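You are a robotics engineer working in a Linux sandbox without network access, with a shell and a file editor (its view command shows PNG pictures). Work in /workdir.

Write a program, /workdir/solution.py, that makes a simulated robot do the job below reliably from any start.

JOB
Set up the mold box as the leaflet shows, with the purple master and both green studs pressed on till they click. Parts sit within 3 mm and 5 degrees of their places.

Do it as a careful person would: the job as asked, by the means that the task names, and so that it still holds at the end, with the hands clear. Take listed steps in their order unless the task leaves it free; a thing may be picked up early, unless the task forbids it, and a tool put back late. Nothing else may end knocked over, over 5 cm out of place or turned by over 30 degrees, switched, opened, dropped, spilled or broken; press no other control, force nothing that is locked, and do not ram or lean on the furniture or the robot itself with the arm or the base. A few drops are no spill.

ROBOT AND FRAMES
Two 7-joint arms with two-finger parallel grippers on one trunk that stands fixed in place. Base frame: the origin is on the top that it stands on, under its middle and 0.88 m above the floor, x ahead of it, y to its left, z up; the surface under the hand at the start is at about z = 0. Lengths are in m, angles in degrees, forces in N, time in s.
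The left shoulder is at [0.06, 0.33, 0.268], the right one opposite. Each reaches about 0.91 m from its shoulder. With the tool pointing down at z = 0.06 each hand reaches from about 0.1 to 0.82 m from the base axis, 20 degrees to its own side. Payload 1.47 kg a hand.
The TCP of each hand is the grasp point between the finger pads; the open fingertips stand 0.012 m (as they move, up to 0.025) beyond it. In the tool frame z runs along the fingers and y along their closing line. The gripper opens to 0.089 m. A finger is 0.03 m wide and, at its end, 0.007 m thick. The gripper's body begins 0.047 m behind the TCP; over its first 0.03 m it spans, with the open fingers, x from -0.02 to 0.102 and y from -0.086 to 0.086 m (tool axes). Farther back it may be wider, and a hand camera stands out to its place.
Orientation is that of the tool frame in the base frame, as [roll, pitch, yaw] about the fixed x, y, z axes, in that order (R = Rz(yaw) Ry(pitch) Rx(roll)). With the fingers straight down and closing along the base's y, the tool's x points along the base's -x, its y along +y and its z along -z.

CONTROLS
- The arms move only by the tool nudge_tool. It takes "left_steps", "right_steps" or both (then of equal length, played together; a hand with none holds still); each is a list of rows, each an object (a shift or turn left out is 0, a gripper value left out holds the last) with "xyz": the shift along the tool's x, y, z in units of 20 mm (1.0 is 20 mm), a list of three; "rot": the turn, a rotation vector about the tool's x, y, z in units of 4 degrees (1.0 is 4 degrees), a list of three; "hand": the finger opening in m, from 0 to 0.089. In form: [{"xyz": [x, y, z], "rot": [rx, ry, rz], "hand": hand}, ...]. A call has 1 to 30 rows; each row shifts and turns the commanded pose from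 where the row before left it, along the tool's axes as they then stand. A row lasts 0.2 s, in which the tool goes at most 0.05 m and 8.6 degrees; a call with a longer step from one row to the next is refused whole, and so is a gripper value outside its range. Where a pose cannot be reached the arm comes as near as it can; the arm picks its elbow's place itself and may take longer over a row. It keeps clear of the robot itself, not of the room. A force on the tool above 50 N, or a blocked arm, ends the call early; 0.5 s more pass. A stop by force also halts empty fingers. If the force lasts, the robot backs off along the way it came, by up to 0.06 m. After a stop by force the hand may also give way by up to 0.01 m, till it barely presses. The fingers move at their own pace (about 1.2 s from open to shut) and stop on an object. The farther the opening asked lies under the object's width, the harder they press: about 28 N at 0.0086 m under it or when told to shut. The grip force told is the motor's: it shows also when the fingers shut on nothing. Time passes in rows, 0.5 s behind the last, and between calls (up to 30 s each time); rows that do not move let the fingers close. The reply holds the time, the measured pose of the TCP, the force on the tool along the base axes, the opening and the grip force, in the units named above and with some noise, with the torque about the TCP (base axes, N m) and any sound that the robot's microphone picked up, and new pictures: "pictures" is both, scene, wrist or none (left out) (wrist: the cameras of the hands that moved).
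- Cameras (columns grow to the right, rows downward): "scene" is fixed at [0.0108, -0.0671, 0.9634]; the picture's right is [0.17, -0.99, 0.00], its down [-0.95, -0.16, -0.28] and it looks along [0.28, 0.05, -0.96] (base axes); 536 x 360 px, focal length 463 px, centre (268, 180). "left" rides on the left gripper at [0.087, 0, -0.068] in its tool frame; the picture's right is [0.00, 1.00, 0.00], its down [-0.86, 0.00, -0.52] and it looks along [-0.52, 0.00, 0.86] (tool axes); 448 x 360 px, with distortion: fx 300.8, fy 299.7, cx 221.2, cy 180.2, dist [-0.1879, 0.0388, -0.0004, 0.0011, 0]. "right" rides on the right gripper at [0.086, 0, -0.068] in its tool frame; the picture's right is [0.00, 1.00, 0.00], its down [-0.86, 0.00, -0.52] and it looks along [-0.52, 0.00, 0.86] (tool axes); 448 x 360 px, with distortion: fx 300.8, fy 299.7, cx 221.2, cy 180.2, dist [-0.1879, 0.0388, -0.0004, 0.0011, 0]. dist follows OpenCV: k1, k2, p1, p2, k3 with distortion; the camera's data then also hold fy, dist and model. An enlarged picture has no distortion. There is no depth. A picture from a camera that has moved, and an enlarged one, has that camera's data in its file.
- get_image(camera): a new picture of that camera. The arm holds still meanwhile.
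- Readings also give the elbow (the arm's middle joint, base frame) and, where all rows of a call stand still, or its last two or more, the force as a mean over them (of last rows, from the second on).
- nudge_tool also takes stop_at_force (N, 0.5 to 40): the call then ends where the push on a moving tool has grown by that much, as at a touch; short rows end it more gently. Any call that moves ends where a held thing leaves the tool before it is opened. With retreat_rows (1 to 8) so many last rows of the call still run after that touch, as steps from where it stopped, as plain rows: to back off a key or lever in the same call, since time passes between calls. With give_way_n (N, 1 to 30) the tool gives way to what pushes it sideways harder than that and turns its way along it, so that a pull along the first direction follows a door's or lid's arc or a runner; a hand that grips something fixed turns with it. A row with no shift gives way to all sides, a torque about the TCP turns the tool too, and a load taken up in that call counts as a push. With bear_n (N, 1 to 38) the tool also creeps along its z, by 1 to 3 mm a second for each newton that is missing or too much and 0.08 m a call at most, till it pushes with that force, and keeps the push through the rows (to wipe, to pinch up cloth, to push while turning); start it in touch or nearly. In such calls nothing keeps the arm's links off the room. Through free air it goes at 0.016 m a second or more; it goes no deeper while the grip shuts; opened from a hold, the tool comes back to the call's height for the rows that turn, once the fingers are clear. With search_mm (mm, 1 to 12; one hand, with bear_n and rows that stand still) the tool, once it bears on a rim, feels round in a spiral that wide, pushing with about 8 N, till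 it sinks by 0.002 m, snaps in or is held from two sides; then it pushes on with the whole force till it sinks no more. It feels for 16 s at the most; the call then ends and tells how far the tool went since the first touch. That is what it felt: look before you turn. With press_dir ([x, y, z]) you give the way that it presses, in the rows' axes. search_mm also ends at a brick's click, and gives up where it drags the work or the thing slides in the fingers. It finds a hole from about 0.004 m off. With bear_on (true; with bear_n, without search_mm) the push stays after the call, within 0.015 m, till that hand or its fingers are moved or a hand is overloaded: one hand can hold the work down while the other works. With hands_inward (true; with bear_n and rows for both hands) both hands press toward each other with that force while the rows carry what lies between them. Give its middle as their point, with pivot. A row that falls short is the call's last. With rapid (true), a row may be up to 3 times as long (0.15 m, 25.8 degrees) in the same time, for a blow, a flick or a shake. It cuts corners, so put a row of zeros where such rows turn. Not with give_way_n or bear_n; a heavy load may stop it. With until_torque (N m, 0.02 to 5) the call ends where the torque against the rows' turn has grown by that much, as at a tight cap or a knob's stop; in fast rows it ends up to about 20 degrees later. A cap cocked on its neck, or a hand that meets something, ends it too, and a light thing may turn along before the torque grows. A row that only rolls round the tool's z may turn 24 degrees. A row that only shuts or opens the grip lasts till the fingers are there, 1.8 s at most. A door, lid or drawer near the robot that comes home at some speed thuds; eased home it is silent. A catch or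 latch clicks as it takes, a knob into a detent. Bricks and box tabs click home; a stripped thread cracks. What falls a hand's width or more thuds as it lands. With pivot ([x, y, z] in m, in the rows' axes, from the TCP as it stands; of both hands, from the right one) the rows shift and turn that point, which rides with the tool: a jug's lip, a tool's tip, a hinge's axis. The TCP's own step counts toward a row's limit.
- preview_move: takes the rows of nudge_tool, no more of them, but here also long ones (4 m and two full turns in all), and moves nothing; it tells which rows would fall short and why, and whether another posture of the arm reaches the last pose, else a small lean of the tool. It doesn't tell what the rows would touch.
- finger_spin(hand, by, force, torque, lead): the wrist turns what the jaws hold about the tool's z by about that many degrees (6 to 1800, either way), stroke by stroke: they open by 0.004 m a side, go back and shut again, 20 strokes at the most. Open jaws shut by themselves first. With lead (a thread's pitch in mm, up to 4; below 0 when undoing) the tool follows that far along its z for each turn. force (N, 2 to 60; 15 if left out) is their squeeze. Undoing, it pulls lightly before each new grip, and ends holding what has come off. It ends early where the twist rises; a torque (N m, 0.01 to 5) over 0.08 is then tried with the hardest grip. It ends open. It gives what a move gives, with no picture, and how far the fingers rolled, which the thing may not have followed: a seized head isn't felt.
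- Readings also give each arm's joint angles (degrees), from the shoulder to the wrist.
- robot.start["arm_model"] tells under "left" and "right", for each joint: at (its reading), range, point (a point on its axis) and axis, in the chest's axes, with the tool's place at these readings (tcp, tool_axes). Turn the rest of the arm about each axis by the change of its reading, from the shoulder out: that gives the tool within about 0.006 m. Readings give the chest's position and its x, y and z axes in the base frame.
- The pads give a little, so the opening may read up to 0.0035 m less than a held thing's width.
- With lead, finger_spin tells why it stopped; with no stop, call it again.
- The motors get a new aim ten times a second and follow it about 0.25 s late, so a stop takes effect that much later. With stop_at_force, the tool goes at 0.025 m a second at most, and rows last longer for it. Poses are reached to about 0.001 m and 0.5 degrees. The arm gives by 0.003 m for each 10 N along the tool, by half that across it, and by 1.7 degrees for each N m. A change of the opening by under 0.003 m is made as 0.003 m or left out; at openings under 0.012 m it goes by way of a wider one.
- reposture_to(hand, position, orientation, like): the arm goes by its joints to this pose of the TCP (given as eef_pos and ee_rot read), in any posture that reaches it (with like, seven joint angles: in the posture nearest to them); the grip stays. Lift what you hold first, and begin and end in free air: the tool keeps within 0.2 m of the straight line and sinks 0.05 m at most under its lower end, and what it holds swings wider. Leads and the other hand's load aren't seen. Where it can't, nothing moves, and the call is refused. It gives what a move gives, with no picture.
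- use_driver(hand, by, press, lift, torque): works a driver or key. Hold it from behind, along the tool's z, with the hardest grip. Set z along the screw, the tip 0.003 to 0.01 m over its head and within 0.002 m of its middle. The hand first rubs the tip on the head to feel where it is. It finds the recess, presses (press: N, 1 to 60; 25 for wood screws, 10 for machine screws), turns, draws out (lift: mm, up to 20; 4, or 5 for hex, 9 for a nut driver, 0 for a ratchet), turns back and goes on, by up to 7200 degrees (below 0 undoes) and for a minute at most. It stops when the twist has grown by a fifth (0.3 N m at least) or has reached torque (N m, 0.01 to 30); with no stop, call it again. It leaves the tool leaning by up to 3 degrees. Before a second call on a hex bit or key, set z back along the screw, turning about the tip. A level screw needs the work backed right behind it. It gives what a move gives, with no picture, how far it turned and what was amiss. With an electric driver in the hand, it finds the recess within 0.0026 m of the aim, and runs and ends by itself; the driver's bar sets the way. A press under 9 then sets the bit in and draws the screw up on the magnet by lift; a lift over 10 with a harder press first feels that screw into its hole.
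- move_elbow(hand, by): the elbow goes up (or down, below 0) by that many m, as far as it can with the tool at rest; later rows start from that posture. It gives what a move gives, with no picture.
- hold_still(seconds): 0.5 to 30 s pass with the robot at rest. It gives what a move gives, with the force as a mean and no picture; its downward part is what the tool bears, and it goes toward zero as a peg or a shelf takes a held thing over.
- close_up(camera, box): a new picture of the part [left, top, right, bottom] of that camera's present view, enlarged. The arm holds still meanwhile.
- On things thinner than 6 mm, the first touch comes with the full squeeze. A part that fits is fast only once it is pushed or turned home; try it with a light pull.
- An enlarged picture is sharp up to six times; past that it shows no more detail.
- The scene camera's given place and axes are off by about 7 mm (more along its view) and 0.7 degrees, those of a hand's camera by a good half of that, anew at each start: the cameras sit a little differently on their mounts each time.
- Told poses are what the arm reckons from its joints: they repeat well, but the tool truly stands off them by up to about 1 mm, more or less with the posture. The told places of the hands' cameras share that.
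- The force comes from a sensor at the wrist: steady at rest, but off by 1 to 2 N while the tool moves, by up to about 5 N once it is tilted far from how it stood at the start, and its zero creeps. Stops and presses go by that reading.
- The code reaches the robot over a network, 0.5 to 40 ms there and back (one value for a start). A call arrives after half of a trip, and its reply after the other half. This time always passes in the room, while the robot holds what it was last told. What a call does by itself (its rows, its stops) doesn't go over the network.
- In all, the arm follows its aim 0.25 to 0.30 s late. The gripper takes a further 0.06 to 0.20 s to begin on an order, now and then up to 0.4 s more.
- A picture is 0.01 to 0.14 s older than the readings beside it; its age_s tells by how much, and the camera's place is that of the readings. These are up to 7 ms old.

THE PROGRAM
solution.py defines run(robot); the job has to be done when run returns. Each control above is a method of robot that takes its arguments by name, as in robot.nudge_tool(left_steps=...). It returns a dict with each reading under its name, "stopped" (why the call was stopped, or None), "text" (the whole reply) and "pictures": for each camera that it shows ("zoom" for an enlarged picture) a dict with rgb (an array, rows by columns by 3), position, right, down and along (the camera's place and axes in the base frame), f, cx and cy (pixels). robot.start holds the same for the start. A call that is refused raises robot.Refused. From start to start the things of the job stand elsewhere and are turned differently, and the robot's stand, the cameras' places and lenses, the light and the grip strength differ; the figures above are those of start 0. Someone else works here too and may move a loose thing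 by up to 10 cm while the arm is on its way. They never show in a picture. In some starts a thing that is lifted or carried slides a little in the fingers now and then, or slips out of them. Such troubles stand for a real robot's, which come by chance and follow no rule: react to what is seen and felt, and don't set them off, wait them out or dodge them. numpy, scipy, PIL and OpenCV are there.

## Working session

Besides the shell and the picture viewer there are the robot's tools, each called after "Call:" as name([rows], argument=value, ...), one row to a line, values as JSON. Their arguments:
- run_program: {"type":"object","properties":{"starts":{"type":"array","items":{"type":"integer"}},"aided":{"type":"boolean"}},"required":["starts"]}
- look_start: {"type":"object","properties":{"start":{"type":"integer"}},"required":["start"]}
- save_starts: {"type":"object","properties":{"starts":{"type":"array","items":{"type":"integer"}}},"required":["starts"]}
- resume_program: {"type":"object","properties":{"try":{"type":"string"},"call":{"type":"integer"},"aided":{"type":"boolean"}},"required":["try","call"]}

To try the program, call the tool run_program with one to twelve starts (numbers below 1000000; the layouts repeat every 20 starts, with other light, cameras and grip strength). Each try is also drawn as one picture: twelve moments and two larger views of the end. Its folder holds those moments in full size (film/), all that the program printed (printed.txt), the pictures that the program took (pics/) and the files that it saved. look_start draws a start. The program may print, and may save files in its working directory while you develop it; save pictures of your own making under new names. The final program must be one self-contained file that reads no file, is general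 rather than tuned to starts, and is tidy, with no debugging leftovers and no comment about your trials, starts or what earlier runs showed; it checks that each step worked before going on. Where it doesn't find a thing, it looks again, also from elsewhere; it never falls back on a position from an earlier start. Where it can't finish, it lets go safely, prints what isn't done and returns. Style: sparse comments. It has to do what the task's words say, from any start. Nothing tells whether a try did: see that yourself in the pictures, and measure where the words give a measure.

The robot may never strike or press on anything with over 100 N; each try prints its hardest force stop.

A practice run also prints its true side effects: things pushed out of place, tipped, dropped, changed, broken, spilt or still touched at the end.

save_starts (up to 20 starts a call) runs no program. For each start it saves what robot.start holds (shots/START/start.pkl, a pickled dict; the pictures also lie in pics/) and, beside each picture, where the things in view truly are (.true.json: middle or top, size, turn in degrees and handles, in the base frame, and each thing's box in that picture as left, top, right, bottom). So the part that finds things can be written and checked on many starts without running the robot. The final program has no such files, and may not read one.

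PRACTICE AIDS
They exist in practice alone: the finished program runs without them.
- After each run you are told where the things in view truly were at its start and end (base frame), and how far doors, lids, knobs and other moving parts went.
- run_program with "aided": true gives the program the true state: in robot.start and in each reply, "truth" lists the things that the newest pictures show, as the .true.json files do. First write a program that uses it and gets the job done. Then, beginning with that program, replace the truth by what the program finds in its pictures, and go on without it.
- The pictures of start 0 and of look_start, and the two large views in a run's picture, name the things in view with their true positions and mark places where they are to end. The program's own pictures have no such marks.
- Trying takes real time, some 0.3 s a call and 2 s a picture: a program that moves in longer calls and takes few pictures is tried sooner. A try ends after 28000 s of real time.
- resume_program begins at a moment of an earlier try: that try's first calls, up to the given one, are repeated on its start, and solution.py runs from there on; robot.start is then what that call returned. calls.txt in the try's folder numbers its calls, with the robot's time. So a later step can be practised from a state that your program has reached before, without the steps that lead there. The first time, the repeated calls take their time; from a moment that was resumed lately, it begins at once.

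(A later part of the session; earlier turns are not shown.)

```bash
cd /workdir/dev; cat src/4_bench.py
```

```text
class Bench:
    """What is known of the work place, and the moves that look at it."""

    def __init__(self, robot):
        self.link = Link(robot)
        self.arms = left, right = Arm(self.link, 'left'), Arm(self.link, 'right')
        left.other, right.other = right, left
        self.arm = right
        self.board, self.base = None, None
        self.base_seen = self.surveyed = self.retrying = False
        self.parts, self.cleats, self.views, self.doubts = [], [], [], []
        self.zones = [block(pose(), (0.47, 1), (-2, 2), (0.42, 2))]

    def resting(self):
        return [part for part in self.parts if all(part is not arm.held for arm in self.arms)]

    def loose(self, kind):
        return [part for part in self.resting() if part.kind == kind and part.seat is None]

    def seated(self, kind):
        return [part for part in self.parts if part.kind == kind and part.seat is not None]

    def room(self):
        return STAND + self.zones

    def make_room(self, part):
        """Moves back the keep-out zones that a part lies in, as the things they stand for must be behind it."""
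        shifts = np.array([d * turn('z', a)[:, 0] for d in np.arange(0, 0.046, 0.001) for a in range(0, 360, 30)])
        corners = carry(part.T, OUTLINES[part.kind]) - shifts[:, None]
        self.zones = [(moved(zone[0], shifts[np.argmax(distance([zone], corners).min(1) > 0)]), *zone[1:])
                      for zone in room_solids(self.board)]

    def airspace(self):
        high = [part.solid() for part in self.resting() if part.astray]
        return self.room() + high + [block(pose(), (-2, 2), (-2, 2), (-1, CLUTTER_TOP))]

    def things(self, without=None):
        solids = [part.solid() for part in self.resting() if part is not without] + self.cleats
        if self.base is not None:
            solids.append(block(self.base, (-BASE_HALF, BASE_HALF), (-BASE_HALF, BASE_HALF), (-BASE_HEIGHT, 0)))
            solids += [solid(self.base @ pose((x, y, 0)), (0.004, 0.004, PIN_HEIGHT), 0.004) for x, y in ((0, 0), *STUD_PINS)]
        return solids

    def obstacles(self, without=None):
        board = [] if self.board is None else [solid(self.board, (*BOARD_HALF, BOARD_TOP))]
        return self.room() + self.things(without) + board + [block(pose(), (-2, 2), (-2, 2), (-1, 0))]

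    def lift(self, arm):
        """Raises a hand, with what it holds, above everything on the board."""
        spheres = arm.tool_spheres()
        lowest = np.min(carry(arm.aim, spheres[:, :3])[:, 2] - spheres[:, 3])
        if lowest < CLUTTER_TOP + 0.004:
            arm.rise(arm.aim[2, 3] + CLUTTER_TOP + 0.012 - lowest, 0.012)

    def park(self, arm):
        if np.abs(arm.joints - arm.REST).max() > 0.3:
            self.lift(arm)
            arm.travel(arm.REST, self.airspace())

    def reach(self, options, arms=None):
        """Takes the fittest arm to the start of the best of some (path, bonus) and tells which that is."""
        paths, bonus = [path for path, _ in options], np.array([extra for _, extra in options])
        choices = []
        arms = arms or [arm for arm in self.arms if arm.held] or self.arms
        for arm in arms if options else ():
            postures, merit = arm.postures(paths, self.obstacles(), arm.other.joints if arm.other.held else arm.REST)
            own_side = np.clip(paths[0][0][1, 3] / 0.1, -1, 1) * (1 if arm.side == 'left' else -1)
            merit = merit + bonus + 0.15 * own_side + 0.1 * (arm is self.arm)
            choices += [(merit[i], i, arm, postures[i]) for i in np.flatnonzero(np.isfinite(merit))]
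        problem, failed = Unreachable('out of reach'), []
        for _, i, arm, q in sorted(choices, key=lambda choice: -choice[0]):
            T = paths[i][0]
            if len(failed) > 7 or sum(other is arm and np.abs(T - F)[:, 2:].max() < 0.03 for other, F in failed) > 1:
                continue
            if self.board is not None and not arm.other.held:
                self.park(arm.other)
            self.lift(arm)
            self.arm = arm
            try:
                arm.travel(q, self.airspace(), T)
                arm.preview(paths[i][1:])
                return i
            except Unreachable as error:
                problem = error
                failed.append((arm, T))
        raise problem

    def overview(self, point, slant=0, headings=(180, 0, 90, -90), arms=None, distance=0.35):
        """A wide picture of a point, along a line that leans by about `slant` toward one of the headings."""
        offset = CAMERA + turn('y', -SIGHT_ANGLE) @ (0, 0, distance)
        self.reach([([tool_at(point, heading, SIGHT_ANGLE - slant - more, offset)], -0.1 * i - more / 30)
                    for i, heading in enumerate(headings) for more in (0, 10)], arms)
        return self.arm.look()

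    def in_front(self, point, leeway=0):
        x, y = point[:2] - self.board[:2, 3]
        return x < 0.125 + leeway and -0.44 < y < 0.5

    def over_base(self, point, margin=0.002):
        return self.surveyed and np.abs(carry(np.linalg.inv(self.base), point)[:2]).max() < BASE_HALF + margin

    def guess_wall(self, kind, view, outline, place):
        """Pose of a wall that stands on the board, else a rough one of a wall that has gone astray."""
        planes, (along, length) = view.tangents(outline, place, []), long_axis(view, outline, place[2])
        if self.over_base(place):
            if len(planes) < 20 or view.share_on(outline, [part for part in self.loose(kind) if part.upright], 1.2) > 0.7:
                return None
            return pose(view.on_plane(view.pixels(place), 0.06)[0], turn('xz', (90, along)))
        if len(planes) < 40 or not 0.1 < length < 0.2:
            return None
        T, misfit = fit_outline(kind, planes, lambda x: level(*(place + (*x[:2], 0)), along + x[2]), (0.02, 0.02, 20))
        return T if misfit < 1.0 else pose(place, turn('xz', (90, along)))

    def note_parts(self, whole):
        """Adds the loose parts that a wide picture shows and forgets those that are gone from their places."""
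        for kind, half in HALF.items():
            found, view = [], whole.without(self.seated(kind) if kind in WALLS else [])
            for place, area, outline in view.blobs(kind, BOARD_TOP + half[2]):
                # The foot of the leaflet, whose print has the same colours, counts only in the search for a lost part.
                if not self.in_front(place, 0.035 * (self.surveyed and self.lacking(kind))):
                    continue
                if view.share_on(outline, self.seated(kind), 1.2) > 0.7:
                    continue
                if kind in WALLS:
                    found.append(self.guess_wall(kind, view, outline, place) if area > 4e-4 else None)
                elif 0.3 < area / (4 * half[0] * half[2]) < 3:
                    higher = view.on_plane(view.pixels(place), place[2] + BASE_HEIGHT)[0]
                    found.append(pose(higher if self.over_base(higher) else place))
            found = [Part(kind, T) for T in found if T is not None]
            for part in self.loose(kind) + ([] if kind in WALLS else self.seated(kind)):
                near = [new for new in found if np.linalg.norm(new.p[:2] - part.p[:2]) < (0.06 if part.astray and new.astray else 0.02)]
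                if near:
                    new = min(near, key=lambda new: np.linalg.norm(new.p - part.p))
                    found.remove(new)
                    if part.astray and not new.astray:
                        part.T = new.T
                elif part.seat is None and view.lacks(part, self.things(part)):
                    self.parts.remove(part)
            for new in found:
                if (new.upright and not self.over_base(new.p)) or (self.surveyed and self.lacking(kind)):
                    self.parts.append(new)

    def note_base(self, view, near=None):
        """Updates the base from a picture and gives the dots found, if any."""
        prior = self.base if near is None else near
        z = BOARD_TOP + BASE_HEIGHT if prior is None else prior[2, 3]
        windows = [(np.r_[view.eye[:2], z], 0.28)]
        if prior is not None:
            windows.insert(0, (prior[:3, 3], 0.085))
        for centre, half in windows:
            dots = [dot for dot in find_dots(view, centre, half) if dot[1][0] < self.board[0, 3] + 0.135]
            guess, matched = match_dots(dots, prior)
            if matched:
                self.place_base(fit_base([(view, matched)], guess)[0])
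                return matched
        return None

    def place_base(self, T):
        for part in self.parts:
            if part.seat is not None:
                part.sit(T, part.seat, part.drift)
        self.base, self.base_seen = T, True

    def scan(self, x, y, *how):
        view = self.overview(carry(self.board, (x, y, BOARD_TOP)), *how)
        if not self.base_seen or self.surveyed:
            self.note_base(view)
        if self.arm.calibrated:
            self.note_parts(view)
        return view

    def search(self, found, near):
        """Looks over the table, place by place, until `found` holds."""
        spots = [(0, 0), (0, 0.24), (0, -0.24), (0, 0.22, 22, (-90, -70, -110)), (0, -0.22, 22, (90, 70, 110)),
                 (-0.1, 0.12), (-0.1, -0.12), (0.04, 0.11, 20), (0.04, -0.11, 20), (-0.05, 0.34), (-0.05, -0.34),
                 (0, 0.3, 15, (90, 45, 135, 0)), (0, -0.3, 15, (-90, -45, -135, 0))]
        spots.sort(key=lambda spot: np.linalg.norm(carry(self.board, (*spot[:2], 0))[:2] - near[:2]))
        for spot in spots:
            if found():
                break
            with contextlib.suppress(Unreachable):
                self.scan(*spot)
        return bool(found())

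    def trusted(self, part):
        return part.seat is not None or all(np.linalg.norm(part.p[:2] - place[:2]) > 0.025 for place in self.doubts)

    def lacking(self, kind):
        return sum(part.kind == kind and self.trusted(part) for part in self.parts) < COUNT[kind]

    def all_known(self):
        return not any(map(self.lacking, COUNT))

    def find_board(self):
        self.views = []
        for x, y in ((0.27, -0.06), (0.22, -0.15), (0.3, -0.12)):
            self.views.append(self.overview((x, y, 0), arms=self.arms[1:], distance=0.46))
            self.board = fit_board(self.views)
            if self.board is not None:
                break
        else:
            raise GiveUp('the board was not found')
        self.zones = room_solids(self.board)
        self.note_base(self.views[-1])
        self.views += [self.scan(0, -0.24), self.scan(0, 0.24)]
        self.board = fit_board(self.views, self.board)

    def find_parts(self):
        self.board = fit_board(self.views, self.board)
        self.zones = room_solids(self.board)
        for view in self.views[-2:]:
            self.note_parts(view)
        for side in (-1, 1):
            self.scan(0, 0.22 * side, 22, [heading * side for heading in (-90, -70, -110)])
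        self.search(self.all_known, self.board[:3, 3])
        self.cleats = [solid(at_height(part.T, 0.01), (0.031, 0.0095, 0.01)) for part in self.parts
                       if part.kind in WALLS and part.upright]
        self.surveyed = True

    def need_base(self):
        if not self.search(lambda: self.base_seen, (self.arm.pose if self.base is None else self.base)[:3, 3]):
            raise GiveUp('the base was not found')

    def measure_base(self):
        """Measures the base from where the hand stands and tells whether it is still about where it was."""
        before = self.base
        self.base_seen = bool(self.note_base(self.arm.look()))
        return self.base_seen and np.linalg.norm(self.base[:3, 3] - before[:3, 3]) < 0.012 and np.abs(self.base - before).max() < 0.15

    def calibrate(self, arm):
        """Finds how the camera truly sits on the hand, from the base's dots seen from all sides."""
        self.need_base()
        sightings = []
        for side, z, aside in ((180, 0.125, -0.035), (90, 0.125, 0.035), (0, 0.125, -0.035), (-90, 0.125, 0.035),
                               (0, 0.23, 0), (180, 0.23, 0)):
            before = self.base
            try:
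                self.reach([([tool_at((*before[:2, 3], z), side + d, 0, (0, aside, 0))], -abs(d) / 60)
                            for d in (0, -20, 20, -40, 40)], [arm])
            except Unreachable:
                continue
            view = arm.look()
            matched = self.note_base(view)
            if matched and len(matched) > 1:
                sightings.append((view, matched))
        if len(sightings) < 4:
            self.base_seen = False
            raise Setback('too few views of the base')
        base, mount, misfit = fit_base(sightings, at_height(self.base, BOARD_TOP + BASE_HEIGHT), arm.mount)
        if misfit > 0.002:
            raise Setback('the base moved while it was measured')
        arm.mount, arm.calibrated = mount, True
        self.place_base(base)

    def outline(self, part, rough=False):
        """An enlarged picture of a part from where the hand stands, with its outline and rough place if it is there."""
        x, y, z = HALF[part.kind]
        alike = [other for other in self.resting() if other.kind == part.kind and other is not part]
        view = self.arm.look(part.p, max(x, z) + (0.045 if rough else 0.018)).without(alike)
        blobs = view.blobs(part.kind, part.p[2], 5)
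        place, _, outline = min((blob for blob in blobs if blob[1] > y * z), key=lambda blob: np.linalg.norm(blob[0] - part.p),
                                default=(None, None, None))
        if place is None or np.linalg.norm(place - part.p) > (0.06 if rough or part.kind in WALLS else 0.012 + 0.5 * x):
            return view, None, None
        if part.kind in WALLS:
            # Other things and the sheen cut a wall's patch into pieces.
            outline = np.vstack([outline] + [piece for spot, area, piece in blobs
                                             if area > 2e-5 and view.share_on(piece, [part], 1) > 0.9
                                             or rough and area > 2e-4 and np.linalg.norm(spot - part.p) < 0.07 and self.in_front(spot)])
            if rough:
                place = view.on_plane(cv2.minAreaRect(outline)[0], part.p[2])[0]
        return view, outline, place

    def lose(self, part):
        self.parts.remove(part)
        if part.astray:
            self.doubts.append(part.p)
        self.note_parts(self.arm.look())
        raise Setback(f'the {NAMES[part.kind]} is not where it was')

    def inspect(self, part):
        """Measures the full pose of a part from two sides."""
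        views, outlines, places, wall = [], [], [], part.kind in WALLS
        rough = part.astray or (not wall and self.over_base(part.p, 0.02))
        radius, near = HALF[part.kind][0], 0.16 if wall else max(0.085, 0.128 - part.p[2])
        rim = part.p + np.array([(radius * math.cos(a), radius * math.sin(a), 0) for a in np.arange(0, 6, 0.78)])
        ways = [(h, 0, near, 0) for h in range(0, 360, 15)]
        ways += [(h, *way) for h in range(0, 360, 30) for way in ((-20, near, -0.5), (-35, near + 0.03, -1), (0, near + 0.08, -1))]
        for _ in range(2):
            options = []
            for heading, tilt, back, bonus in ways:
                T = tool_at(part.p, heading, tilt, (0, 0, back))
                eye = carry(T, CAMERA)
                if not views or angle_between(eye - part.p, views[0].eye - part.p) > 27:
                    variety = self.arm.random.random() * self.retrying
                    options.append(([T], bonus + variety + 2 * np.mean(sight_gap(eye, rim, self.things(part)) > 0.002)))
            self.reach(options, [self.arm] if views else None)
            view, outline, place = self.outline(part, rough)
            if outline is None:
                self.lose(part)
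            part.T = pose(place, part.T[:3, :3])
            views.append(view)
            outlines.append(outline)
            places.append(place)
        if rough:
            part.T = pose(crossing_point([view.eye for view in views], places), part.T[:3, :3])
        planes = [view.tangents(outline, part.p, self.things(part)) for view, outline in zip(views, outlines)]
        if min(map(len, planes)) < 15:
            self.lose(part)
        planes, flip = np.vstack(planes), turn('x', 180)
        if wall:
            starts = [turn('xz', (roll, azimuth(part.T[:3, 0]) + d)) for roll in (0, -45, 45, 90) for d in (0, -25, 25)]
        else:
            starts = [np.eye(3), flip] + [turn('yz', (90, a)) for a in range(0, 360, 45)]
        part.T, misfit = fit_free(part.kind, planes, part.p, starts)
        # Where both ends show nearly the same outline, the hole or the slots tell them apart.
        if (tilt_of(part.T) > 40 if wall else abs(tilt_of(part.T) - 90) > 50) and sum(view.shows_inverted(part) for view in views) > 0:
            part.T, misfit = fit_free(part.kind, planes, part.p, [part.T[:3, :3] @ flip])
        if misfit > 1.5:
            self.parts.remove(part)
            self.doubts.append(part.p)
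            raise Setback(f'that was no {NAMES[part.kind]}')
        part.T = settled(part)
        self.make_room(part)

    def refine(self, part, lengthwise=0.01):
        """Measures a part from where the hand stands and gives the misfit to resting as it did."""
        start, (view, outline, place) = part.T, self.outline(part)
        planes = [] if outline is None else view.tangents(outline, place, self.things(part))
        if len(planes) < 15:
            return np.inf
        frame = turn('z', azimuth(start[:3, 0]))
        turning = 5 if tilt_of(start) > 45 or part.kind in WALLS else 1e-3
        T, misfit = fit_outline(part.kind, planes, lambda x: pose(start[:3, 3] + frame[:, :2] @ x[:2], turn('z', x[2]) @ start[:3, :3]),
                                (lengthwise, 0.01, turning))
        if np.linalg.norm(T[:3, 3] - start[:3, 3]) > 0.015:
            return np.inf
        part.T = T
        return misfit

    def face_wall(self, part):
        """Takes a camera to the side of a standing wall, where both of its ends show alike."""
        along = azimuth(part.T[:3, 0])
        self.reach([([tool_at((*part.p[:2], 0.165), along + side + d, tilt)], -abs(d) / 40 - abs(tilt) / 30)
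                    for side in (90, -90) for d in (0, -25, 25) for tilt in (0, -15, 12)])

    def sits(self, part):
        """Measures a wall against its seat from where the hand stands."""
        misfit = self.refine(part)
        miss = np.linalg.inv(self.base @ part.seat) @ part.T
        along, across, _ = miss[:3, 3]
        part.sit(self.base, part.seat, along if part.kind == 'blue' else 0)
        return misfit < 1.2 and abs(along) < 0.004 and abs(across) < 0.003 and abs(azimuth(miss[:3, 0])) < 3

    def box_is_sound(self):
        """Checks the walls last put in, from a corner or two; one that is amiss counts as loose again."""
        suspects = self.seated('orange') or self.seated('blue')
        for corner in (45, 135):
            if suspects:
                heading = azimuth(self.base[:3, 0]) + corner
                self.note_base(self.overview(self.base[:3, 3] + (0, 0, 0.02), 20, (heading, heading + 180), distance=0.26))
                suspects = [part for part in suspects if not self.sits(part)]
        for part in suspects:
            print(f'One {NAMES[part.kind]} does not sit right.')
            part.seat = None
        return not suspects
```

```bash
cd /workdir/dev; cat src/5_job.py; cat build.sh brief.sh
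```

```text
class Job(Bench):
    """Handles the parts."""

    def finger_room(self, part, T, width, solids, least):
        """The merit and the opening of a grasp at T, if the hand has at least so much room there."""
        if all(np.abs(T[:3, :3] - R).max() > 0.1 for R in part.failed_grasps):
            lowest = min(carry(T, (x, y, tip_reach(width)))[2] for x in (-0.015, 0.015) for y in (-width / 2, width / 2))
            near = [s for s in solids if s[0][2, 3] + np.abs(s[0][2, :3]) @ s[1] > lowest - 0.001]
            for spare, needed in ((0.018, 0.004), (0.011, 0.003), (0.006, least)):
                opening = min(0.089, width + spare)
                gap = sphere_gap(near, np.vstack([BODY_SPHERES, finger_spheres(opening)]), T)
                if gap > needed:
                    return np.interp(gap, (0, 0.003, 0.006), (-2, 0.5, 1)) + 30 * spare, opening
        return -np.inf, None

    def grasps(self, part, ways, least=0.002):
        """The best clear grasp for each direction, as (merit, tool pose, width, opening).

        A way is (heading, tilt, where along the tool's x the part is to sit, bonus)."""
        corners, bottom, solids, best = carry(part.T, OUTLINES[part.kind]), part.bottom, self.obstacles(part), {}
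        tips = [TIP_HEIGHT[part.kind]]
        if part.kind == 'stud' and not least:
            tips += [0.0055, BOARD_TOP + 0.0012]
        for (heading, tilt, offset, bonus), tip in itertools.product(ways, tips):
            width = np.ptp(corners @ turn('z', heading)[:, 1])
            T = tool_at(part.p, heading, tilt, (offset, 0, tip_reach(width)))
            corner = min(carry(T, (x, 0, tip_reach(width)))[2] for x in (-0.015, 0.015))
            higher = bottom + max(tip - part.p[2], 0.002 - corner)
            if part.kind == 'stud':
                bonus -= 450 * max(0, higher + 0.004) if higher < 0.0035 else np.inf
            T = moved(T, (0, 0, higher))
            merit, opening = self.finger_room(part, T, width, solids, least)
            merit += bonus - abs(tilt) / 15
            if merit > best.get((heading, tilt), [-np.inf])[0]:
                best[heading, tilt] = merit, T, width, opening
        return list(best.values())

    def stray_grasps(self, part):
        """Clear grasps on a wall in any pose, by its faces or by its long edges."""
        solids, found = self.obstacles(part), []
        for axis, sign, pitch, along in itertools.product((1, 2), (1, -1), (0, -15, 15, -30, 30), (0.05, 0.04, 0.022, 0)):
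            y, width = sign * part.T[:3, axis], 2 * HALF[part.kind][axis]
            if abs(y[2]) > 0.75:
                continue
            down = (y[2] * y - (0, 0, 1)) / math.sqrt(1 - y[2] ** 2)
            R = np.c_[np.cross(y, down), y, down] @ turn('y', pitch)
            point = part.p + along * part.T[:3, 0] * np.sign(part.T[:3, 0] @ R[:, 0])
            for rank, deep in enumerate((-0.003, -0.012) if axis == 1 else (0.008, 0.004, 0.001)):
                T = pose(point - R[:, 2] * (tip_reach(width) - deep), R)
                merit, opening = self.finger_room(part, T, width, solids, 0)
                if opening:
                    merit += 15 * min(along, 0.08 - along) * (1 if axis == 2 else -1) + (axis == 1 and part.T[2, 2] > 0)
                    found.append((merit - 0.25 * rank - angle_between(R[:, 2], (0, 0, -1)) / 30, T, width, opening))
                    break
        return found

    def straddle(self, T, shifts):
        """Brings the open fingers to T; where a fingertip lands on something, it tries a little to the side."""
        arm = self.arm
        for shift in shifts:
            goal = T @ pose((shift, 0, 0))
            if shift:
                arm.slide(at_height(goal, arm.aim[2, 3] + 0.004), 0.003, stop=5)
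            if not arm.slide(goal, 0.005, stop=5) or arm.pose[2, 3] < goal[2, 3] + 0.002:
                return True
        return False

    def pick(self, part, grasps):
        name, wall = NAMES[part.kind], part.kind in WALLS
        hover = max(0.125, part.bottom + (0.15 if wall else 0.07))

        def path(T):
            back = T @ pose((0, 0, -0.04)) if wall else moved(T, (0, 0, 0.04))
            return [at_height(back, max(hover, back[2, 3] + 0.02)), back, T]

        part.tries += 1
        _, T, width, opening = grasps[self.reach([(path(T), merit) for merit, T, _, _ in grasps])]
        arm, before = self.arm, part.T
        arm.grip(opening)
        hidden = sight_gap(carry(arm.pose, CAMERA), part.p[None], self.things(part))[0] < 0.003
        # Seen end on, a wall hardly shows its place along its length.
        if not hidden and self.refine(part, 1e-5 if wall else 0.01) > (5.5 if wall else 1.2):
            self.lose(part)
        above, back, T = path(T if wall and not part.upright else part.T @ np.linalg.inv(before) @ T)
        arm.go(moved(above, (0, 0, -0.01)))
        part.failed_grasps.append(T[:3, :3])
        if arm.slide(back, 0.005, stop=5) or not self.straddle(T, (0,) if wall else (0, 0.002, -0.002)):
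            raise Setback(f'the fingers met something at the {name}')
        arm.grip(0)
        if not 2 * min(HALF[part.kind]) - 0.003 < arm.opening < width + (0.008 if part.astray else 0.0035):
            arm.grip(opening)
            raise Setback(f'the fingers missed the {name}')
        part.failed_grasps, part.tries = [], 0
        arm.held, arm.in_hand = part, between_pads(part.kind, np.linalg.inv(arm.pose) @ part.T, arm.opening)
        if wall and 3 < tilt_of(part.T) < 45:
            # Drawn out along its slots, it leaves behind a wall that it crosses.
            arm.slide(moved(arm.aim, 0.03 * part.T[:3, 2]), 0.003)
        self.lift(arm)

    def let_go(self, spare):
        arm = self.arm
        arm.held.T = arm.pose @ arm.in_hand
        arm.held = None
        arm.grip(min(0.089, arm.opening + spare))

    def above(self, T):
        """The tool pose straight over T from which the hand and its load clear everything on the board."""
        spheres = self.arm.tool_spheres()
        lowest = np.min(carry(T, spheres[:, :3])[:, 2] - spheres[:, 3])
        return moved(T, (0, 0, max(0.02, CLUTTER_TOP + 0.012 - lowest)))

    def set_down(self, places, tilts, roll=0):
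        """Puts the held part down at the best of some (point, heading, bonus), with the tool tilted."""
        arm, options = self.arm, []
        part = arm.held
        for (point, heading, bonus), (tilt, extra) in itertools.product(places, tilts):
            T = tool_at(point, heading, tilt, arm.in_hand[:3, 3]) @ pose(R=turn('x', roll))
            T = moved(T, (0, 0, point[2] - Part(part.kind, T @ arm.in_hand).bottom))
            options.append(([self.above(T), T], bonus + extra))
        T = options[self.reach(options, [arm])][0][1]
        if not arm.slide(moved(T, (0, 0, 0.012)), 0.005, stop=5) and not arm.slide(moved(T, (0, 0, -0.03)), 0.001, stop=2.5):
            raise Setback(f'nothing bore the {NAMES[part.kind]}')
        self.let_go(0.016)
        part.T = settled(Part(part.kind, T @ arm.in_hand))
        self.lift(arm)

    def free_spots(self, part, count=4):
        """The clearest places on the board, each with its merit; a wall is to lie across the board."""
        grid = np.array([(x, y, BOARD_TOP) for x in np.arange(-0.06, 0.041, 0.02) for y in np.arange(-0.16, 0.161, 0.01)])
        length = np.outer(np.linspace(-1, 1, 5), (0.045 * (part.kind in WALLS), 0, 0))
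        gap = distance(self.things(part) + self.room(), carry(self.board, grid[:, None] + length) + (0, 0, 0.01)).min(1)
        gap = np.minimum(gap, BOARD_HALF[0] - np.abs(grid[:, 0]) - length.max() / 2)
        spots = carry(self.board, grid)
        merit = np.minimum(gap, 0.055) / 0.02 - 2 * np.linalg.norm(spots - part.p, axis=1)
        best = []
        for i in np.argsort(-merit):
            if len(best) < count and all(np.linalg.norm(spots[i] - spot) > 0.03 for spot, _ in best):
                best.append((spots[i], merit[i]))
        return best

    def put_aside(self):
        """Puts the held part on a clear place: a wall level, the master or a stud with its top toward the robot."""
        arm = self.arm
        spots = self.free_spots(arm.held)
        if arm.held.kind in WALLS:
            pitch = wrap(math.degrees(math.atan2(arm.in_hand[2, 0], arm.in_hand[0, 0])), 180)
            # Held by its faces and not right way up, it is laid flat.
            topple = arm.opening < BY_FACES and arm.in_hand[2, 2] > -0.7
            self.set_down([(spot, heading, merit) for spot, merit in spots for heading in (0, 180)],
                          [(pitch, 0), (0, -9)] if abs(pitch) < 46 else [(0, 0)], 20 * topple)
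        else:
            heading = 180 + azimuth(arm.in_hand[:3, 2])
            self.set_down([(spot, heading + d, merit - abs(d) / 200) for spot, merit in spots
                           for d in (0, -45, 45, -90, 90, 180)], [(0, 0)])

    def relocate(self, part):
        """Moves a part to a clear place, by any grasp that there is room for; a wall is stood up there."""
        if part.kind in WALLS:
            self.pick(part, self.stray_grasps(part))
            if self.arm.opening > BY_FACES:
                self.hand_over()
        else:
            def askew(d):
                # Held aslant or by its round end, a lying stud may be squeezed out.
                return abs(wrap(d, 90)) / 8 + 3.5 * (part.kind == 'stud' and abs(wrap(d, 180)) > 45)

            toward, lying = azimuth(part.T[:3, 2]), abs(tilt_of(part.T) - 90) < 60
            square = azimuth(self.board[:3, 0]) - toward + np.arange(0, 360, 90)
            self.pick(part, self.grasps(part, [
                (toward + d, tilt, offset, -lying * askew(d) - 40 * abs(offset))
                for d in [*range(0, 360, 15), -7, 7, 173, 187, *square] for tilt in (0, -16, 16, -30, 30)
                for offset in (0, -0.0025, 0.0025, -0.006, 0.006, -0.01, 0.01)], 0))
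        self.put_aside()

    def turn_up(self, part):
        """Turns a stud or the master toward upright."""
        tilt, toward = tilt_of(part.T), azimuth(part.T[:3, 2])
        self.pick(part, self.grasps(part, [(toward + d, 0, offset, 60 * offset) for offset in (-0.005, -0.008)
                                           for d in (range(0, 360, 15) if tilt > 170 else [0])]))
        if part.kind == 'stud' and abs(tilt - 90) < 20:
            # The seated master is the one support that leaves room for a nearly level hand.
            top = self.base[:3, 3] + (0, 0, 2 * HALF['master'][2])
            self.set_down([(top + turn('z', h) @ (0.003, 0, 0), h, 0) for h in range(0, 360, 20)], [(75, 0), (68, -0.5)])
            part.T = pose(top + (0, 0, HALF['stud'][2]))
        else:
            self.set_down([(spot, h, merit) for spot, merit in self.free_spots(part) for h in range(0, 360, 45)],
                          [(65, 0), (56, -0.3)])

    def hand_over(self):
        """Passes a wall that is held by its long edges to the other hand, which takes it by its faces."""
        giver, taker, part = self.arm, self.arm.other, self.arm.held
        holding = np.linalg.inv(giver.in_hand)
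        away = -np.sign(giver.in_hand[0, 0])
        along = carry(holding, (0, 0, tip_reach(giver.opening)))[0] + 0.051 * away
        grasp = tool_at((along, 0, 0.005), 90 - 90 * away, -12, (0, 0, tip_reach(0.006)))
        meetings = [pose((x, 0, 0.22), turn('xz', (roll, yaw)))
                    for x in (0.25, 0.31) for roll in (-35, 35, -55, 55) for yaw in range(0, 360, 30)]
        postures, merit = giver.postures([[T @ holding] for T in meetings], self.airspace(), taker.REST)
        paths = [[T @ grasp @ pose((0, 0, -0.06)), T @ grasp] for T in meetings]
        fit = np.flatnonzero(np.isfinite(merit))
        merit[fit] += [taker.postures([paths[i]], self.airspace(), postures[i])[1][0] for i in fit]
        best = merit.argmax()
        if not np.isfinite(merit[best]):
            raise Setback('there is no room for the hands to meet')
        giver.travel(postures[best], self.airspace(), meetings[best] @ holding)
        self.reach([(paths[best], 0)], [taker])
        taker.grip(0.028)
        taker.go(giver.pose @ giver.in_hand @ grasp, 0.005, stop=5)
        taker.grip(0)
        if abs(taker.opening - 2 * HALF[part.kind][1]) > 0.003:
            taker.grip(0.028)
            taker.slide(paths[best][0])
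            raise Setback('the hands did not meet')
        giver.held, taker.held, taker.in_hand = None, part, np.linalg.inv(grasp)
        giver.grip(0.075)
        giver.slide(giver.aim @ pose((0, 0, -0.06)))

    def hover_over_base(self, targets, bonus=lambda choice: 0):
        """Takes the hand over the best of the paths `targets()`, measures the base from there and gives that path."""
        for _ in range(4):
            self.need_base()
            paths = targets()
            hovers = [self.above(path[0]) if self.arm.held else at_height(path[0], 0.125) for path in paths]
            choice = self.reach([([hover, *path], bonus(i)) for i, (hover, path) in enumerate(zip(hovers, paths))])
            if self.measure_base():
                path = targets()[choice]
                self.arm.go(at_height(path[0], self.arm.aim[2, 3] - 0.004), 0.005, stop=4)
                return path
        raise Setback('the base does not stay in its place')

    def centre_base(self):
        """Draws an overhanging base onto the board, so that it cannot tip under a push."""
        self.need_base()
        local = carry(np.linalg.inv(self.board), self.base[:3, 3])[:2]
        need = np.clip(local, 0.049 - BOARD_HALF, BOARD_HALF - 0.049) - local
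        if np.linalg.norm(need) < 0.009:
            return
        shift = self.board[:3, :2] @ need
        goal = solid(moved(self.base, shift), (BASE_HALF, BASE_HALF, BASE_HEIGHT))
        for part in self.loose('master') + self.loose('stud'):
            if sphere_gap([goal], part.spheres(part.T)) < 0.015:
                self.inspect(part)
                with contextlib.suppress(Unreachable):
                    self.relocate(part)
        if self.arm.held:
            raise Setback('there is no room to put things aside')
        width, tip = (0.038, 0.014) if self.seated('master') else (0.008, 0.002)

        def paths():
            grasps = [tool_at(self.base[:3, 3] + (0, 0, tip + tip_reach(width)), azimuth(shift) + d)
                      for d in (90, -90, 60, -60, 120, -120)]
            return [[T, moved(T, shift)] for T in grasps]

        start, end = self.hover_over_base(paths, lambda choice: 0.3 * (choice < 2))
        arm = self.arm
        arm.grip(width + 0.012)
        arm.go(start, 0.005, stop=5)
        arm.grip(0)
        if abs(arm.opening - width) < 0.003:
            arm.slide(end, 0.003, stop=15)
            self.place_base(moved(self.base, arm.pose[:3, 3] - start[:3, 3]))
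        arm.grip(width + 0.012)
        arm.rise(0.125)
        if not self.measure_base() or np.linalg.norm(self.base[:2, 3] - end[:2, 3]) > 0.01:
            raise Setback('the base did not come along')

    def next_loose(self, kind):
        def sure():
            return [part for part in self.loose(kind) if self.trusted(part)]

        if not self.search(sure, self.arm.pose[:3, 3]) and not self.loose(kind):
            raise GiveUp(f'no loose {NAMES[kind]} was found')
        return min(sure() or self.loose(kind), key=lambda part: (part.astray, part.tries // 2, np.linalg.norm(part.p - self.base[:3, 3])))

    def take(self, kind, ways):
        """Takes a loose part in one of the `ways(part)`, after standing it up or moving it clear if need be."""
        for _ in range(7):
            part = self.next_loose(kind)
            standing_wall = kind in WALLS and part.upright
            if standing_wall:
                self.face_wall(part)
            if not standing_wall or self.refine(part) > 1.2:
                self.inspect(part)
            if part.astray:
                raise Setback(f'the {NAMES[kind]} does not stand on the board')
            try:
                if part.upright:
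                    return self.pick(part, self.grasps(part, ways(part)))
                if tilt_of(part.T) > 45:
                    self.turn_up(part)
                    continue
            except Unreachable:
                if self.arm.held:
                    raise
            self.relocate(part)
        raise Setback(f'the {NAMES[kind]} could not be stood up')

    def fit_on_pin(self, kind, seat):
        def outward():
            return azimuth(self.base[:3, :3] @ seat[:3, 3])

        def ways(_):
            if kind == 'master':
                return [(h, 0, 0, 0) for h in range(0, 360, 15)]
            return [(h, 0, offset, -abs(wrap(h - outward() - flip)) / 300)
                    for h in range(0, 360, 15) for offset, flip in ((-0.003, 0), (0.003, 180))]

        def paths():
            # A stud is held toward the master, so that the fingers pass beside it.
            headings = range(0, 360, 30) if kind == 'master' else [outward() + 180 * (arm.in_hand[0, 3] > 0)]
            return [[tool_at((self.base @ seat)[:3, 3], heading, 0, arm.in_hand[:3, 3])] for heading in headings]

        self.take(kind, ways)
        arm, part = self.arm, self.arm.held
        T, = self.hover_over_base(paths)
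        borne = arm.slide(moved(T, (0, 0, PIN_HEIGHT + 0.005)), 0.005, stop=5)
        borne = borne or arm.slide(moved(T, (0, 0, -0.004)), 0.0015, stop=5)
        for push in (lambda: arm.slide(moved(T, (0, 0, -0.004)), 0.0015, stop=9), arm.feel_for_hole, arm.feel_for_hole):
            if borne and 0.0035 < arm.pose[2, 3] - T[2, 3] < 0.018:
                push()
        if not borne or arm.pose[2, 3] > T[2, 3] + 0.0035:
            raise Setback(f'the {NAMES[kind]} did not go onto its pin')
        self.let_go(0.009)
        self.press_home(part)
        part.sit(self.base, seat)
        self.measure_base()

    def press_home(self, part):
        """Presses on the top of a part on its pin with shut fingers, until it has clicked."""
        arm = self.arm
        needed = 1 + len(self.seated('master') + self.seated('stud'))
        if self.link.clicks < needed:
            top = (*part.p[:2], self.base[2, 3] + 2 * HALF[part.kind][2])
            T = tool_at(top, azimuth(arm.aim[:3, 0]), 0, (np.sign(arm.in_hand[0, 3]) * 0.004, 0, tip_reach(0)))
            arm.go(moved(T, (0, 0, 0.014)), 0.01)
            arm.grip(0)
            if not arm.slide(moved(T, (0, 0, -0.004)), 0.002, stop=4) or arm.pose[2, 3] > T[2, 3] + 0.005:
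                raise Setback(f'the {NAMES[part.kind]} is not on its pin')
        for force, preload in ((20, 0), (38, 0), (38, 0.004), (38, 0.007)):
            if self.link.clicks < needed:
                if preload:
                    arm.slide(moved(arm.aim, (0, 0, -preload)), 0.002)
                arm.slide(moved(arm.aim, (0, 0, -0.03)), 0.001, stop=force)
        self.lift(arm)
        if self.link.clicks < needed:
            raise Setback(f'the {NAMES[part.kind]} did not click')

    def feel_down(self, T, z):
        """Lowers the held wall at about T until the hand is under z, feeling sideways where it sticks."""
        arm = self.arm
        for step in FEELING:
            goal = moved(T, turn('z', azimuth(T[:3, 0]))[:, :2] @ step)
            arm.slide(at_height(goal, arm.aim[2, 3]), 0.005, stop=8)
            arm.slide(at_height(goal, z - 0.008), 0.002, stop=7)
            if arm.pose[2, 3] < z:
                return True
        return False

    def lower_wall(self, T, seat):
        """Lowers the held wall into its seat, for which the tool's pose is about T."""
        arm, crossing = self.arm, self.arm.held.kind == 'orange'
        depth = 2 * HALF['blue'][2] if crossing else GROOVE_DEPTH
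        # A touch beside its place gives the height to reach, however deep the wall hangs in the fingers.
        beside = moved(T, self.base[:3, :3] @ (0.25 * seat[:3, 3] * (1, 1, 0) + 0.01 * crossing * seat[:3, 0]))
        arm.go(at_height(beside, arm.aim[2, 3]), 0.005, stop=4)
        if not (arm.slide(moved(beside, (0, 0, depth + 0.012)), 0.005, stop=4)
                or arm.slide(moved(beside, (0, 0, depth - 0.007)), 0.003, stop=3)) or arm.pose[2, 3] > T[2, 3] + depth + 0.02:
            return False
        floor = arm.pose[2, 3] - depth
        arm.rise(arm.pose[2, 3] + 0.003)
        if crossing:
            # Aimed at the slots where they are, it then draws the blue walls into line.
            first, second = sorted(self.seated('blue'), key=lambda part: part.seat[0, 3])
            slots = self.base @ seat @ level(0, (first.drift + second.drift) / 2, 0, math.degrees((second.drift - first.drift) / 0.08))
            if not self.feel_down(slots @ np.linalg.inv(self.base @ seat) @ T, floor + 0.02):
                return False
            first.drift = second.drift = 0.0
        return self.feel_down(T, floor + 0.003)

    def fit_wall(self, kind, seat):
        self.take(kind, lambda part: [(azimuth(part.T[:3, 0]) + flip, tilt, 0, 0) for flip in (0, 180) for tilt in (0, -18, 18)])
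        arm, part = self.arm, self.arm.held
        T, = self.hover_over_base(lambda: [[self.base @ seat @ level(0, 0, 0, flip) @ np.linalg.inv(arm.in_hand)] for flip in (0, 180)])
        if not self.lower_wall(T, seat):
            raise Setback(f'the {NAMES[kind]} did not go into its groove')
        self.let_go(0.01)
        part.sit(self.base, seat)

    def missing(self):
        return [(kind, seat) for kind, seat in PLAN if not any(part.seat is seat for part in self.parts)]

    def advance(self):
        """Does the next thing. Tells whether there was nothing left to do."""
        kind, seat = (self.missing() + [(None, None)])[0]
        # A stray wall that could not be taken waits, while it is not in the way and another one stands ready.
        ready = any(not part.astray for part in self.loose(kind))
        strays = [part for part in self.resting() if part.astray and (not ready or not part.tries or self.over_base(part.p, 0.03))]
        if kind in ('master', 'stud'):
            self.centre_base()
            self.fit_on_pin(kind, seat)
        elif kind and strays:
            topmost = max(strays, key=lambda part: part.p[2])
            self.inspect(topmost)
            if topmost.astray:
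                self.relocate(topmost)
        elif self.box_is_sound():
            if kind is None:
                return True
            self.fit_wall(kind, seat)
        return False

    def empty_fingers(self, arm, part):
        """After a slip: lets out, low over a clear place, what may have lodged between the fingers."""
        arm.grip(0)
        if arm.opening > 0.0008:
            poses = [tool_at(spot + (0, 0, 0.004), heading, 0, (0, 0, tip_reach(0.02)))
                     for spot, _ in self.free_spots(part) for heading in range(0, 360, 90)]
            arm.slide(poses[self.reach([([at_height(T, 0.15), T], 0) for T in poses], [arm])], 0.005, stop=4)
            arm.grip(0.025)
        arm.grip(0.05)

    def recover(self, setback):
        where = self.arm.pose[:3, 3]
        if isinstance(setback, Slipped):
            self.parts.remove(setback.part)
            self.empty_fingers(setback.arm, setback.part)
        self.lift(self.arm)
        for arm in self.arms:
            if arm.held:
                self.arm = arm
                self.put_aside()
        if self.surveyed:
            self.search(self.all_known, where)
            with contextlib.suppress(Unreachable):
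                self.scan(*carry(np.linalg.inv(self.board), self.base[:3, 3])[:2])

    def attempt(self, step, *arguments):
        setback = None
        for _ in range(10):
            try:
                self.retrying = setback is not None
                if setback:
                    self.recover(setback)
                return step(*arguments)
            except Setback as trouble:
                print('Setback:', trouble)
                setback = trouble
        raise GiveUp('too many setbacks')

    def work(self):
        self.attempt(self.find_board)
        for arm in self.arms:
            self.attempt(self.calibrate, arm)
        self.attempt(self.find_parts)
        if not any(self.attempt(self.advance) for _ in range(24)):
            raise GiveUp('the parts do not stay in their places')

    def withdraw(self):
        for arm in self.arms:
            if arm.held:
                self.arm = arm
                with contextlib.suppress(Setback):
                    self.put_aside()
            with contextlib.suppress(Setback):
                self.park(arm)


def run(robot):
    job = Job(robot)
    try:
        job.work()
        print('The mold box is set up.')
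    except GiveUp as reason:
        print(f"Not done, as {reason}. Not in place: {', '.join(NAMES[kind] for kind, _ in job.missing())}.")
    finally:
        job.withdraw()
#!/bin/bash
cd /workdir/dev
cat src/*.py > main.py
if [ "$1" = final ]; then cp main.py ../solution.py; else cat main.py tail.py $1 > ../solution.py; fi
python3 -m pyflakes main.py 2>/dev/null; python3 -c "import ast;ast.parse(open('/workdir/solution.py').read())"; wc -l main.py
#!/bin/bash
for d in /workdir/runs/$1*; do echo "== $(basename $d)"; grep -E "Setback|seated False|not sit|Not done|Traceback|handed|SHOW|stopped in|touch 8" $d/log.txt | grep -v -E "stopped in row.*force|since the first touch" | cut -c1-${2:-150}; echo "   refused $(grep -c REFUSED $d/log.txt) picks $(grep -c picked $d/log.txt) wall-touches $(grep -c 'touch 7' $d/log.txt)"; done
```

```bash
cd /workdir/dev; cp -r src src_035; ./build.sh; cat tail.py | head -120
```

```text
1708 main.py


# ======== development tail ========
import pickle, time, traceback, sys
_print = print
LOG, MOVES = open('log.txt', 'w'), open('moves.txt', 'w')
def print(*a, **k):
    _print(*a, file=LOG, flush=True)
    if str(a[0]).startswith(('Not done', 'The mold', 'END', 'Traceback', 'SHOW')): _print(*a)
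np.set_printoptions(precision=4, suppress=True, linewidth=200)
DEV = dict(views=[], truth={}, calls=0, t0=time.process_time(), job=None, tag='')
TN = {'master': 'paperweight master', 'stud': 'locating stud', 'blue': 'blue wall', 'orange': 'orange wall', 'base': 'grooved base'}
def _near(kind, p):
    c = [t for t in DEV['truth'].get('now', []) if t['name'] == TN[kind]]
    if not c: return 'no truth'
    t = min(c, key=lambda t: np.linalg.norm(np.array(t['centre'])[:2] - p[:2]))
    e = (p - t['centre']) * 1000
    if kind == 'base': e[2] -= 5
    return 'err %s true %s yaw %d tilt %d' % (e.round(1), t['centre'], t['yaw'], t['tilt'])
_call = Link.call
def call(self, name, **kw):
    DEV['calls'] += 1
    try:
        r = _call(self, name, **kw)
    except Setback as e:
        h = kw.get('hand', 'right')
        print('      #%d REFUSED' % DEV['calls'], str(e)[:200], {k: np.round(v, 3).tolist() if isinstance(v, list) and k != h + '_steps' and 'steps' not in k else v for k, v in kw.items() if 'steps' not in k}, 'from', self.readings[h + '_joint angles'], self.readings[h + '_eef_pos'])
        raise
    if 'truth' in r and r.get('pictures'): DEV['truth']['now'] = r['truth']
    ex = [l[:170] for l in r['text'].split('\n') if l and not l.startswith(('left', 'right', 'chest', 'clock', 'truth', 'picture', 'scene', 'zoom', 'head pan', 'stops so far'))]
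    ex = [l for l in ex if 'changed by as much' not in l]
    if ex and name not in ('get_image', 'close_up') and 'every row' not in ex[0]: print('      #%d' % DEV['calls'], name, ex)
    h = kw.get('hand') or ('left' if 'left_steps' in kw else 'right')
    if 'left_eef_pos' in r: _print(DEV['calls'], name, h, r[h + '_eef_pos'], r[h + '_ee_rot'], r[h + '_joint angles'], r[h + '_force'], r[h + '_grip_width'], np.round(kw['like']).tolist() if 'like' in kw else (len(kw.get(h + '_steps', [])), kw.get('stop_at_force')), r['stopped'] and r['stopped'][:60], file=MOVES, flush=True)
    if r.get('pictures'): DEV['pic'] = list(r['pictures'].values())[0]
    return r
Link.call = call
_vinit = View.__init__
def vinit(self, picture, arm):
    _vinit(self, picture, arm)
    p = dict(picture); p['png'] = cv2.imencode('.png', p.pop('rgb'))[1].tobytes()
    j = DEV['job']
    DEV['views'].append(dict(pic=p, call=DEV['calls'], side=arm.side, tool=arm.pose, opening=arm.opening, mount=arm.mount, gains=arm.gains, truth=DEV['truth'].get('now'),
        held=arm.held.kind if arm.held else None, in_hand=arm.in_hand, tag=[f.name for f in traceback.extract_stack()[-7:-2]], base=j.base, board=j.board, parts=[(q.kind, q.T, q.seat) for q in j.parts]))
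View.__init__ = vinit
def _wrap(cls, name, after=None, before=None):
    f = getattr(cls, name)
    def g(self, *a, **k):
        if before: before(self, *a, **k)
        r = f(self, *a, **k)
        if after: after(self, r, *a, **k)
        return r
    g.__name__ = name
    setattr(cls, name, g)
def _pp(part): return '%s %s tilt %.0f az %.0f | %s' % (part.kind, part.p, tilt_of(part.T), azimuth(part.T[:3, 0 if part.kind in WALLS else 2]), _near(part.kind, part.p))
_fo = fit_outline
def fit_outline(*a):
    r = _fo(*a); DEV['misfit'] = r[1]; DEV['n'] = len(a[1]); return r
_fr = fit_free
def fit_free(*a):
    r = _fr(*a); DEV['misfit'] = r[1]; return r
_fb = fit_base
def fit_base(*a):
    r = _fb(*a); DEV['bfit'] = (r[2], [len(m) for _, m in a[0]]); return r
_wrap(Bench, 'find_parts', lambda s, r: print('survey board', s.board[:2, 3], round(azimuth(s.board[:3, 0]), 1), 'base', None if s.base is None else s.base[:3, 3], [(p.kind, _near(p.kind, p.p)[4:22]) for p in s.parts]))
_wrap(Bench, 'calibrate', lambda s, r, arm: print('calibrated', arm.side, (arm.mount[:3, 3] * 1000).round(1), Rotation.from_matrix(arm.mount[:3, :3]).as_rotvec(degrees=True).round(2), '%.2f' % (DEV['bfit'][0] * 1000), DEV['bfit'][1], _near('base', s.base[:3, 3])))
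_wrap(Bench, 'measure_base', lambda s, r: print('  base', r, s.base[:3, 3], round(azimuth(s.base[:3, 0]), 1), '%.2f' % (DEV['bfit'][0] * 1000), DEV['bfit'][1], _near('base', s.base[:3, 3])))
def _held(s, r):
    a = s.arm
    if a.held:
        c = [t for t in DEV['truth'].get('now', []) if t['name'] == TN[a.held.kind]]
        E = a.pose @ a.in_hand
        if c:
            t = min(c, key=lambda t: np.linalg.norm(np.array(t['centre']) - E[:3, 3]))
            print('  HELD', a.held.kind, 'true-exp(tool)', (a.pose[:3, :3].T @ (t['centre'] - E[:3, 3]) * 1000).round(1), 'tilt', t['tilt'], 'exp %.0f' % tilt_of(E), 'w', a.opening, 'gf', a.reading('gripper_force'))
        else: print('  HELD', a.held.kind, 'not in view', a.opening)
_wrap(Bench, 'measure_base', _held)
_hs = View.hole_shade
def hs(self, part):
    r = _hs(self, part); print('    shade %.2f' % r); return r
View.hole_shade = hs
_wrap(Bench, 'inspect', lambda s, r, p: print('  inspect %.2f' % DEV['misfit'], s.arm.side, _pp(p)))
_wrap(Bench, 'refine', lambda s, r, p, *a: print('  refine %.2f n%d' % (r, DEV['n']), _pp(p)))
_wrap(Job, 'pick', lambda s, r, p, *a, **k: print('  picked #%d' % DEV['calls'], s.arm.side, 'head %.0f' % azimuth(s.arm.pose[:3, 0]), 'w', s.arm.opening, 'in_hand', s.arm.in_hand[:3, 3], 'q', np.degrees(s.arm.joints).round()))
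_wrap(Job, 'let_go', None, lambda s, *a, **k: print('  let go #%d' % DEV['calls'], s.arm.pose[:3, 3], 'part', (s.arm.pose @ s.arm.in_hand)[:3, 3], 'head %.0f' % azimuth(s.arm.pose[:3, 0]), 'q', np.degrees(s.arm.joints).round()))
_wrap(Bench, 'sits', lambda s, r, p: print('  seated', r, 'drift %.1f' % (p.drift * 1000), DEV['bfit'][1], _pp(p)))
_wrap(Job, 'attempt', None, lambda s, step, *a: print('STEP #%d' % DEV['calls'], step.__name__, [k for k, _ in s.missing()[:1]], 't=%.0f cpu=%.0f' % (s.link.readings['clock'], time.process_time() - DEV['t0'])))
def _state(s):
    DEV.setdefault('states', {})[DEV['calls']] = pickle.dumps(dict(board=s.board, base=s.base, cleats=s.cleats, clicks=s.link.clicks, arm=s.arm.side, doubts=s.doubts,
        arms=[(a.mount, a.gains, a.aim) for a in s.arms], parts=[(p.kind, p.T, next((i for i, (_, t) in enumerate(PLAN) if t is p.seat), None), p.drift) for p in s.parts]))
    pickle.dump(DEV['states'], open('states.pkl', 'wb'))
_wrap(Job, 'advance', None, _state)
_wrap(Job, 'hand_over', lambda s, r: print('  handed over #%d' % DEV['calls'], s.arm.side, s.arm.opening))
def restore(robot, name, call):
    first = pickle.load(open('/workdir/runs/%s/start.pkl' % name, 'rb'))
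    robot.start = {**first, **robot.start, 'pictures': first['pictures']}
    d = pickle.loads(pickle.load(open('/workdir/runs/%s/states.pkl' % name, 'rb'))[call])
    j = Job(robot); j.board, j.base, j.cleats, j.link.clicks, j.doubts, j.base_seen = d['board'], d['base'], d['cleats'], d['clicks'], d['doubts'], True; j.surveyed = True; j.zones = room_solids(j.board)
    for a, (m, g, aim) in zip(j.arms, d['arms']):
        a.mount, a.gains, a.aim, a.calibrated = m, g, aim, True
        if a.side == d['arm']: j.arm = a
    for k, T, i, drift in d['parts']:
        p = Part(k, T); p.seat, p.drift = None if i is None else PLAN[i][1], drift; j.parts.append(p)
    DEV['calls'] = call
    return j
def _sl(s, r, T, step=0.03, stop=None):
    if r: print('      #%d touch' % DEV['calls'], stop, 'at', ((s.pose[:3, 3] - T[:3, 3]) * 1000).round(1))
_wrap(Arm, 'slide', _sl)
_jinit = Bench.__init__
def jinit(self, robot):
    DEV['job'] = self; _jinit(self, robot)
Bench.__init__ = jinit
_run = run
def run(robot):
    try:
        if 'arm_model' in robot.start: pickle.dump({k: robot.start[k] for k in robot.start if k != 'truth'}, open('start.pkl', 'wb'))
        _run(robot)
    except Exception:
        print(traceback.format_exc()[-900:].join(['Traceback ', '']))
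    print('END calls', DEV['calls'], 'views', len(DEV['views']), 'cpu %.0f' % (time.process_time() - DEV['t0']))
```

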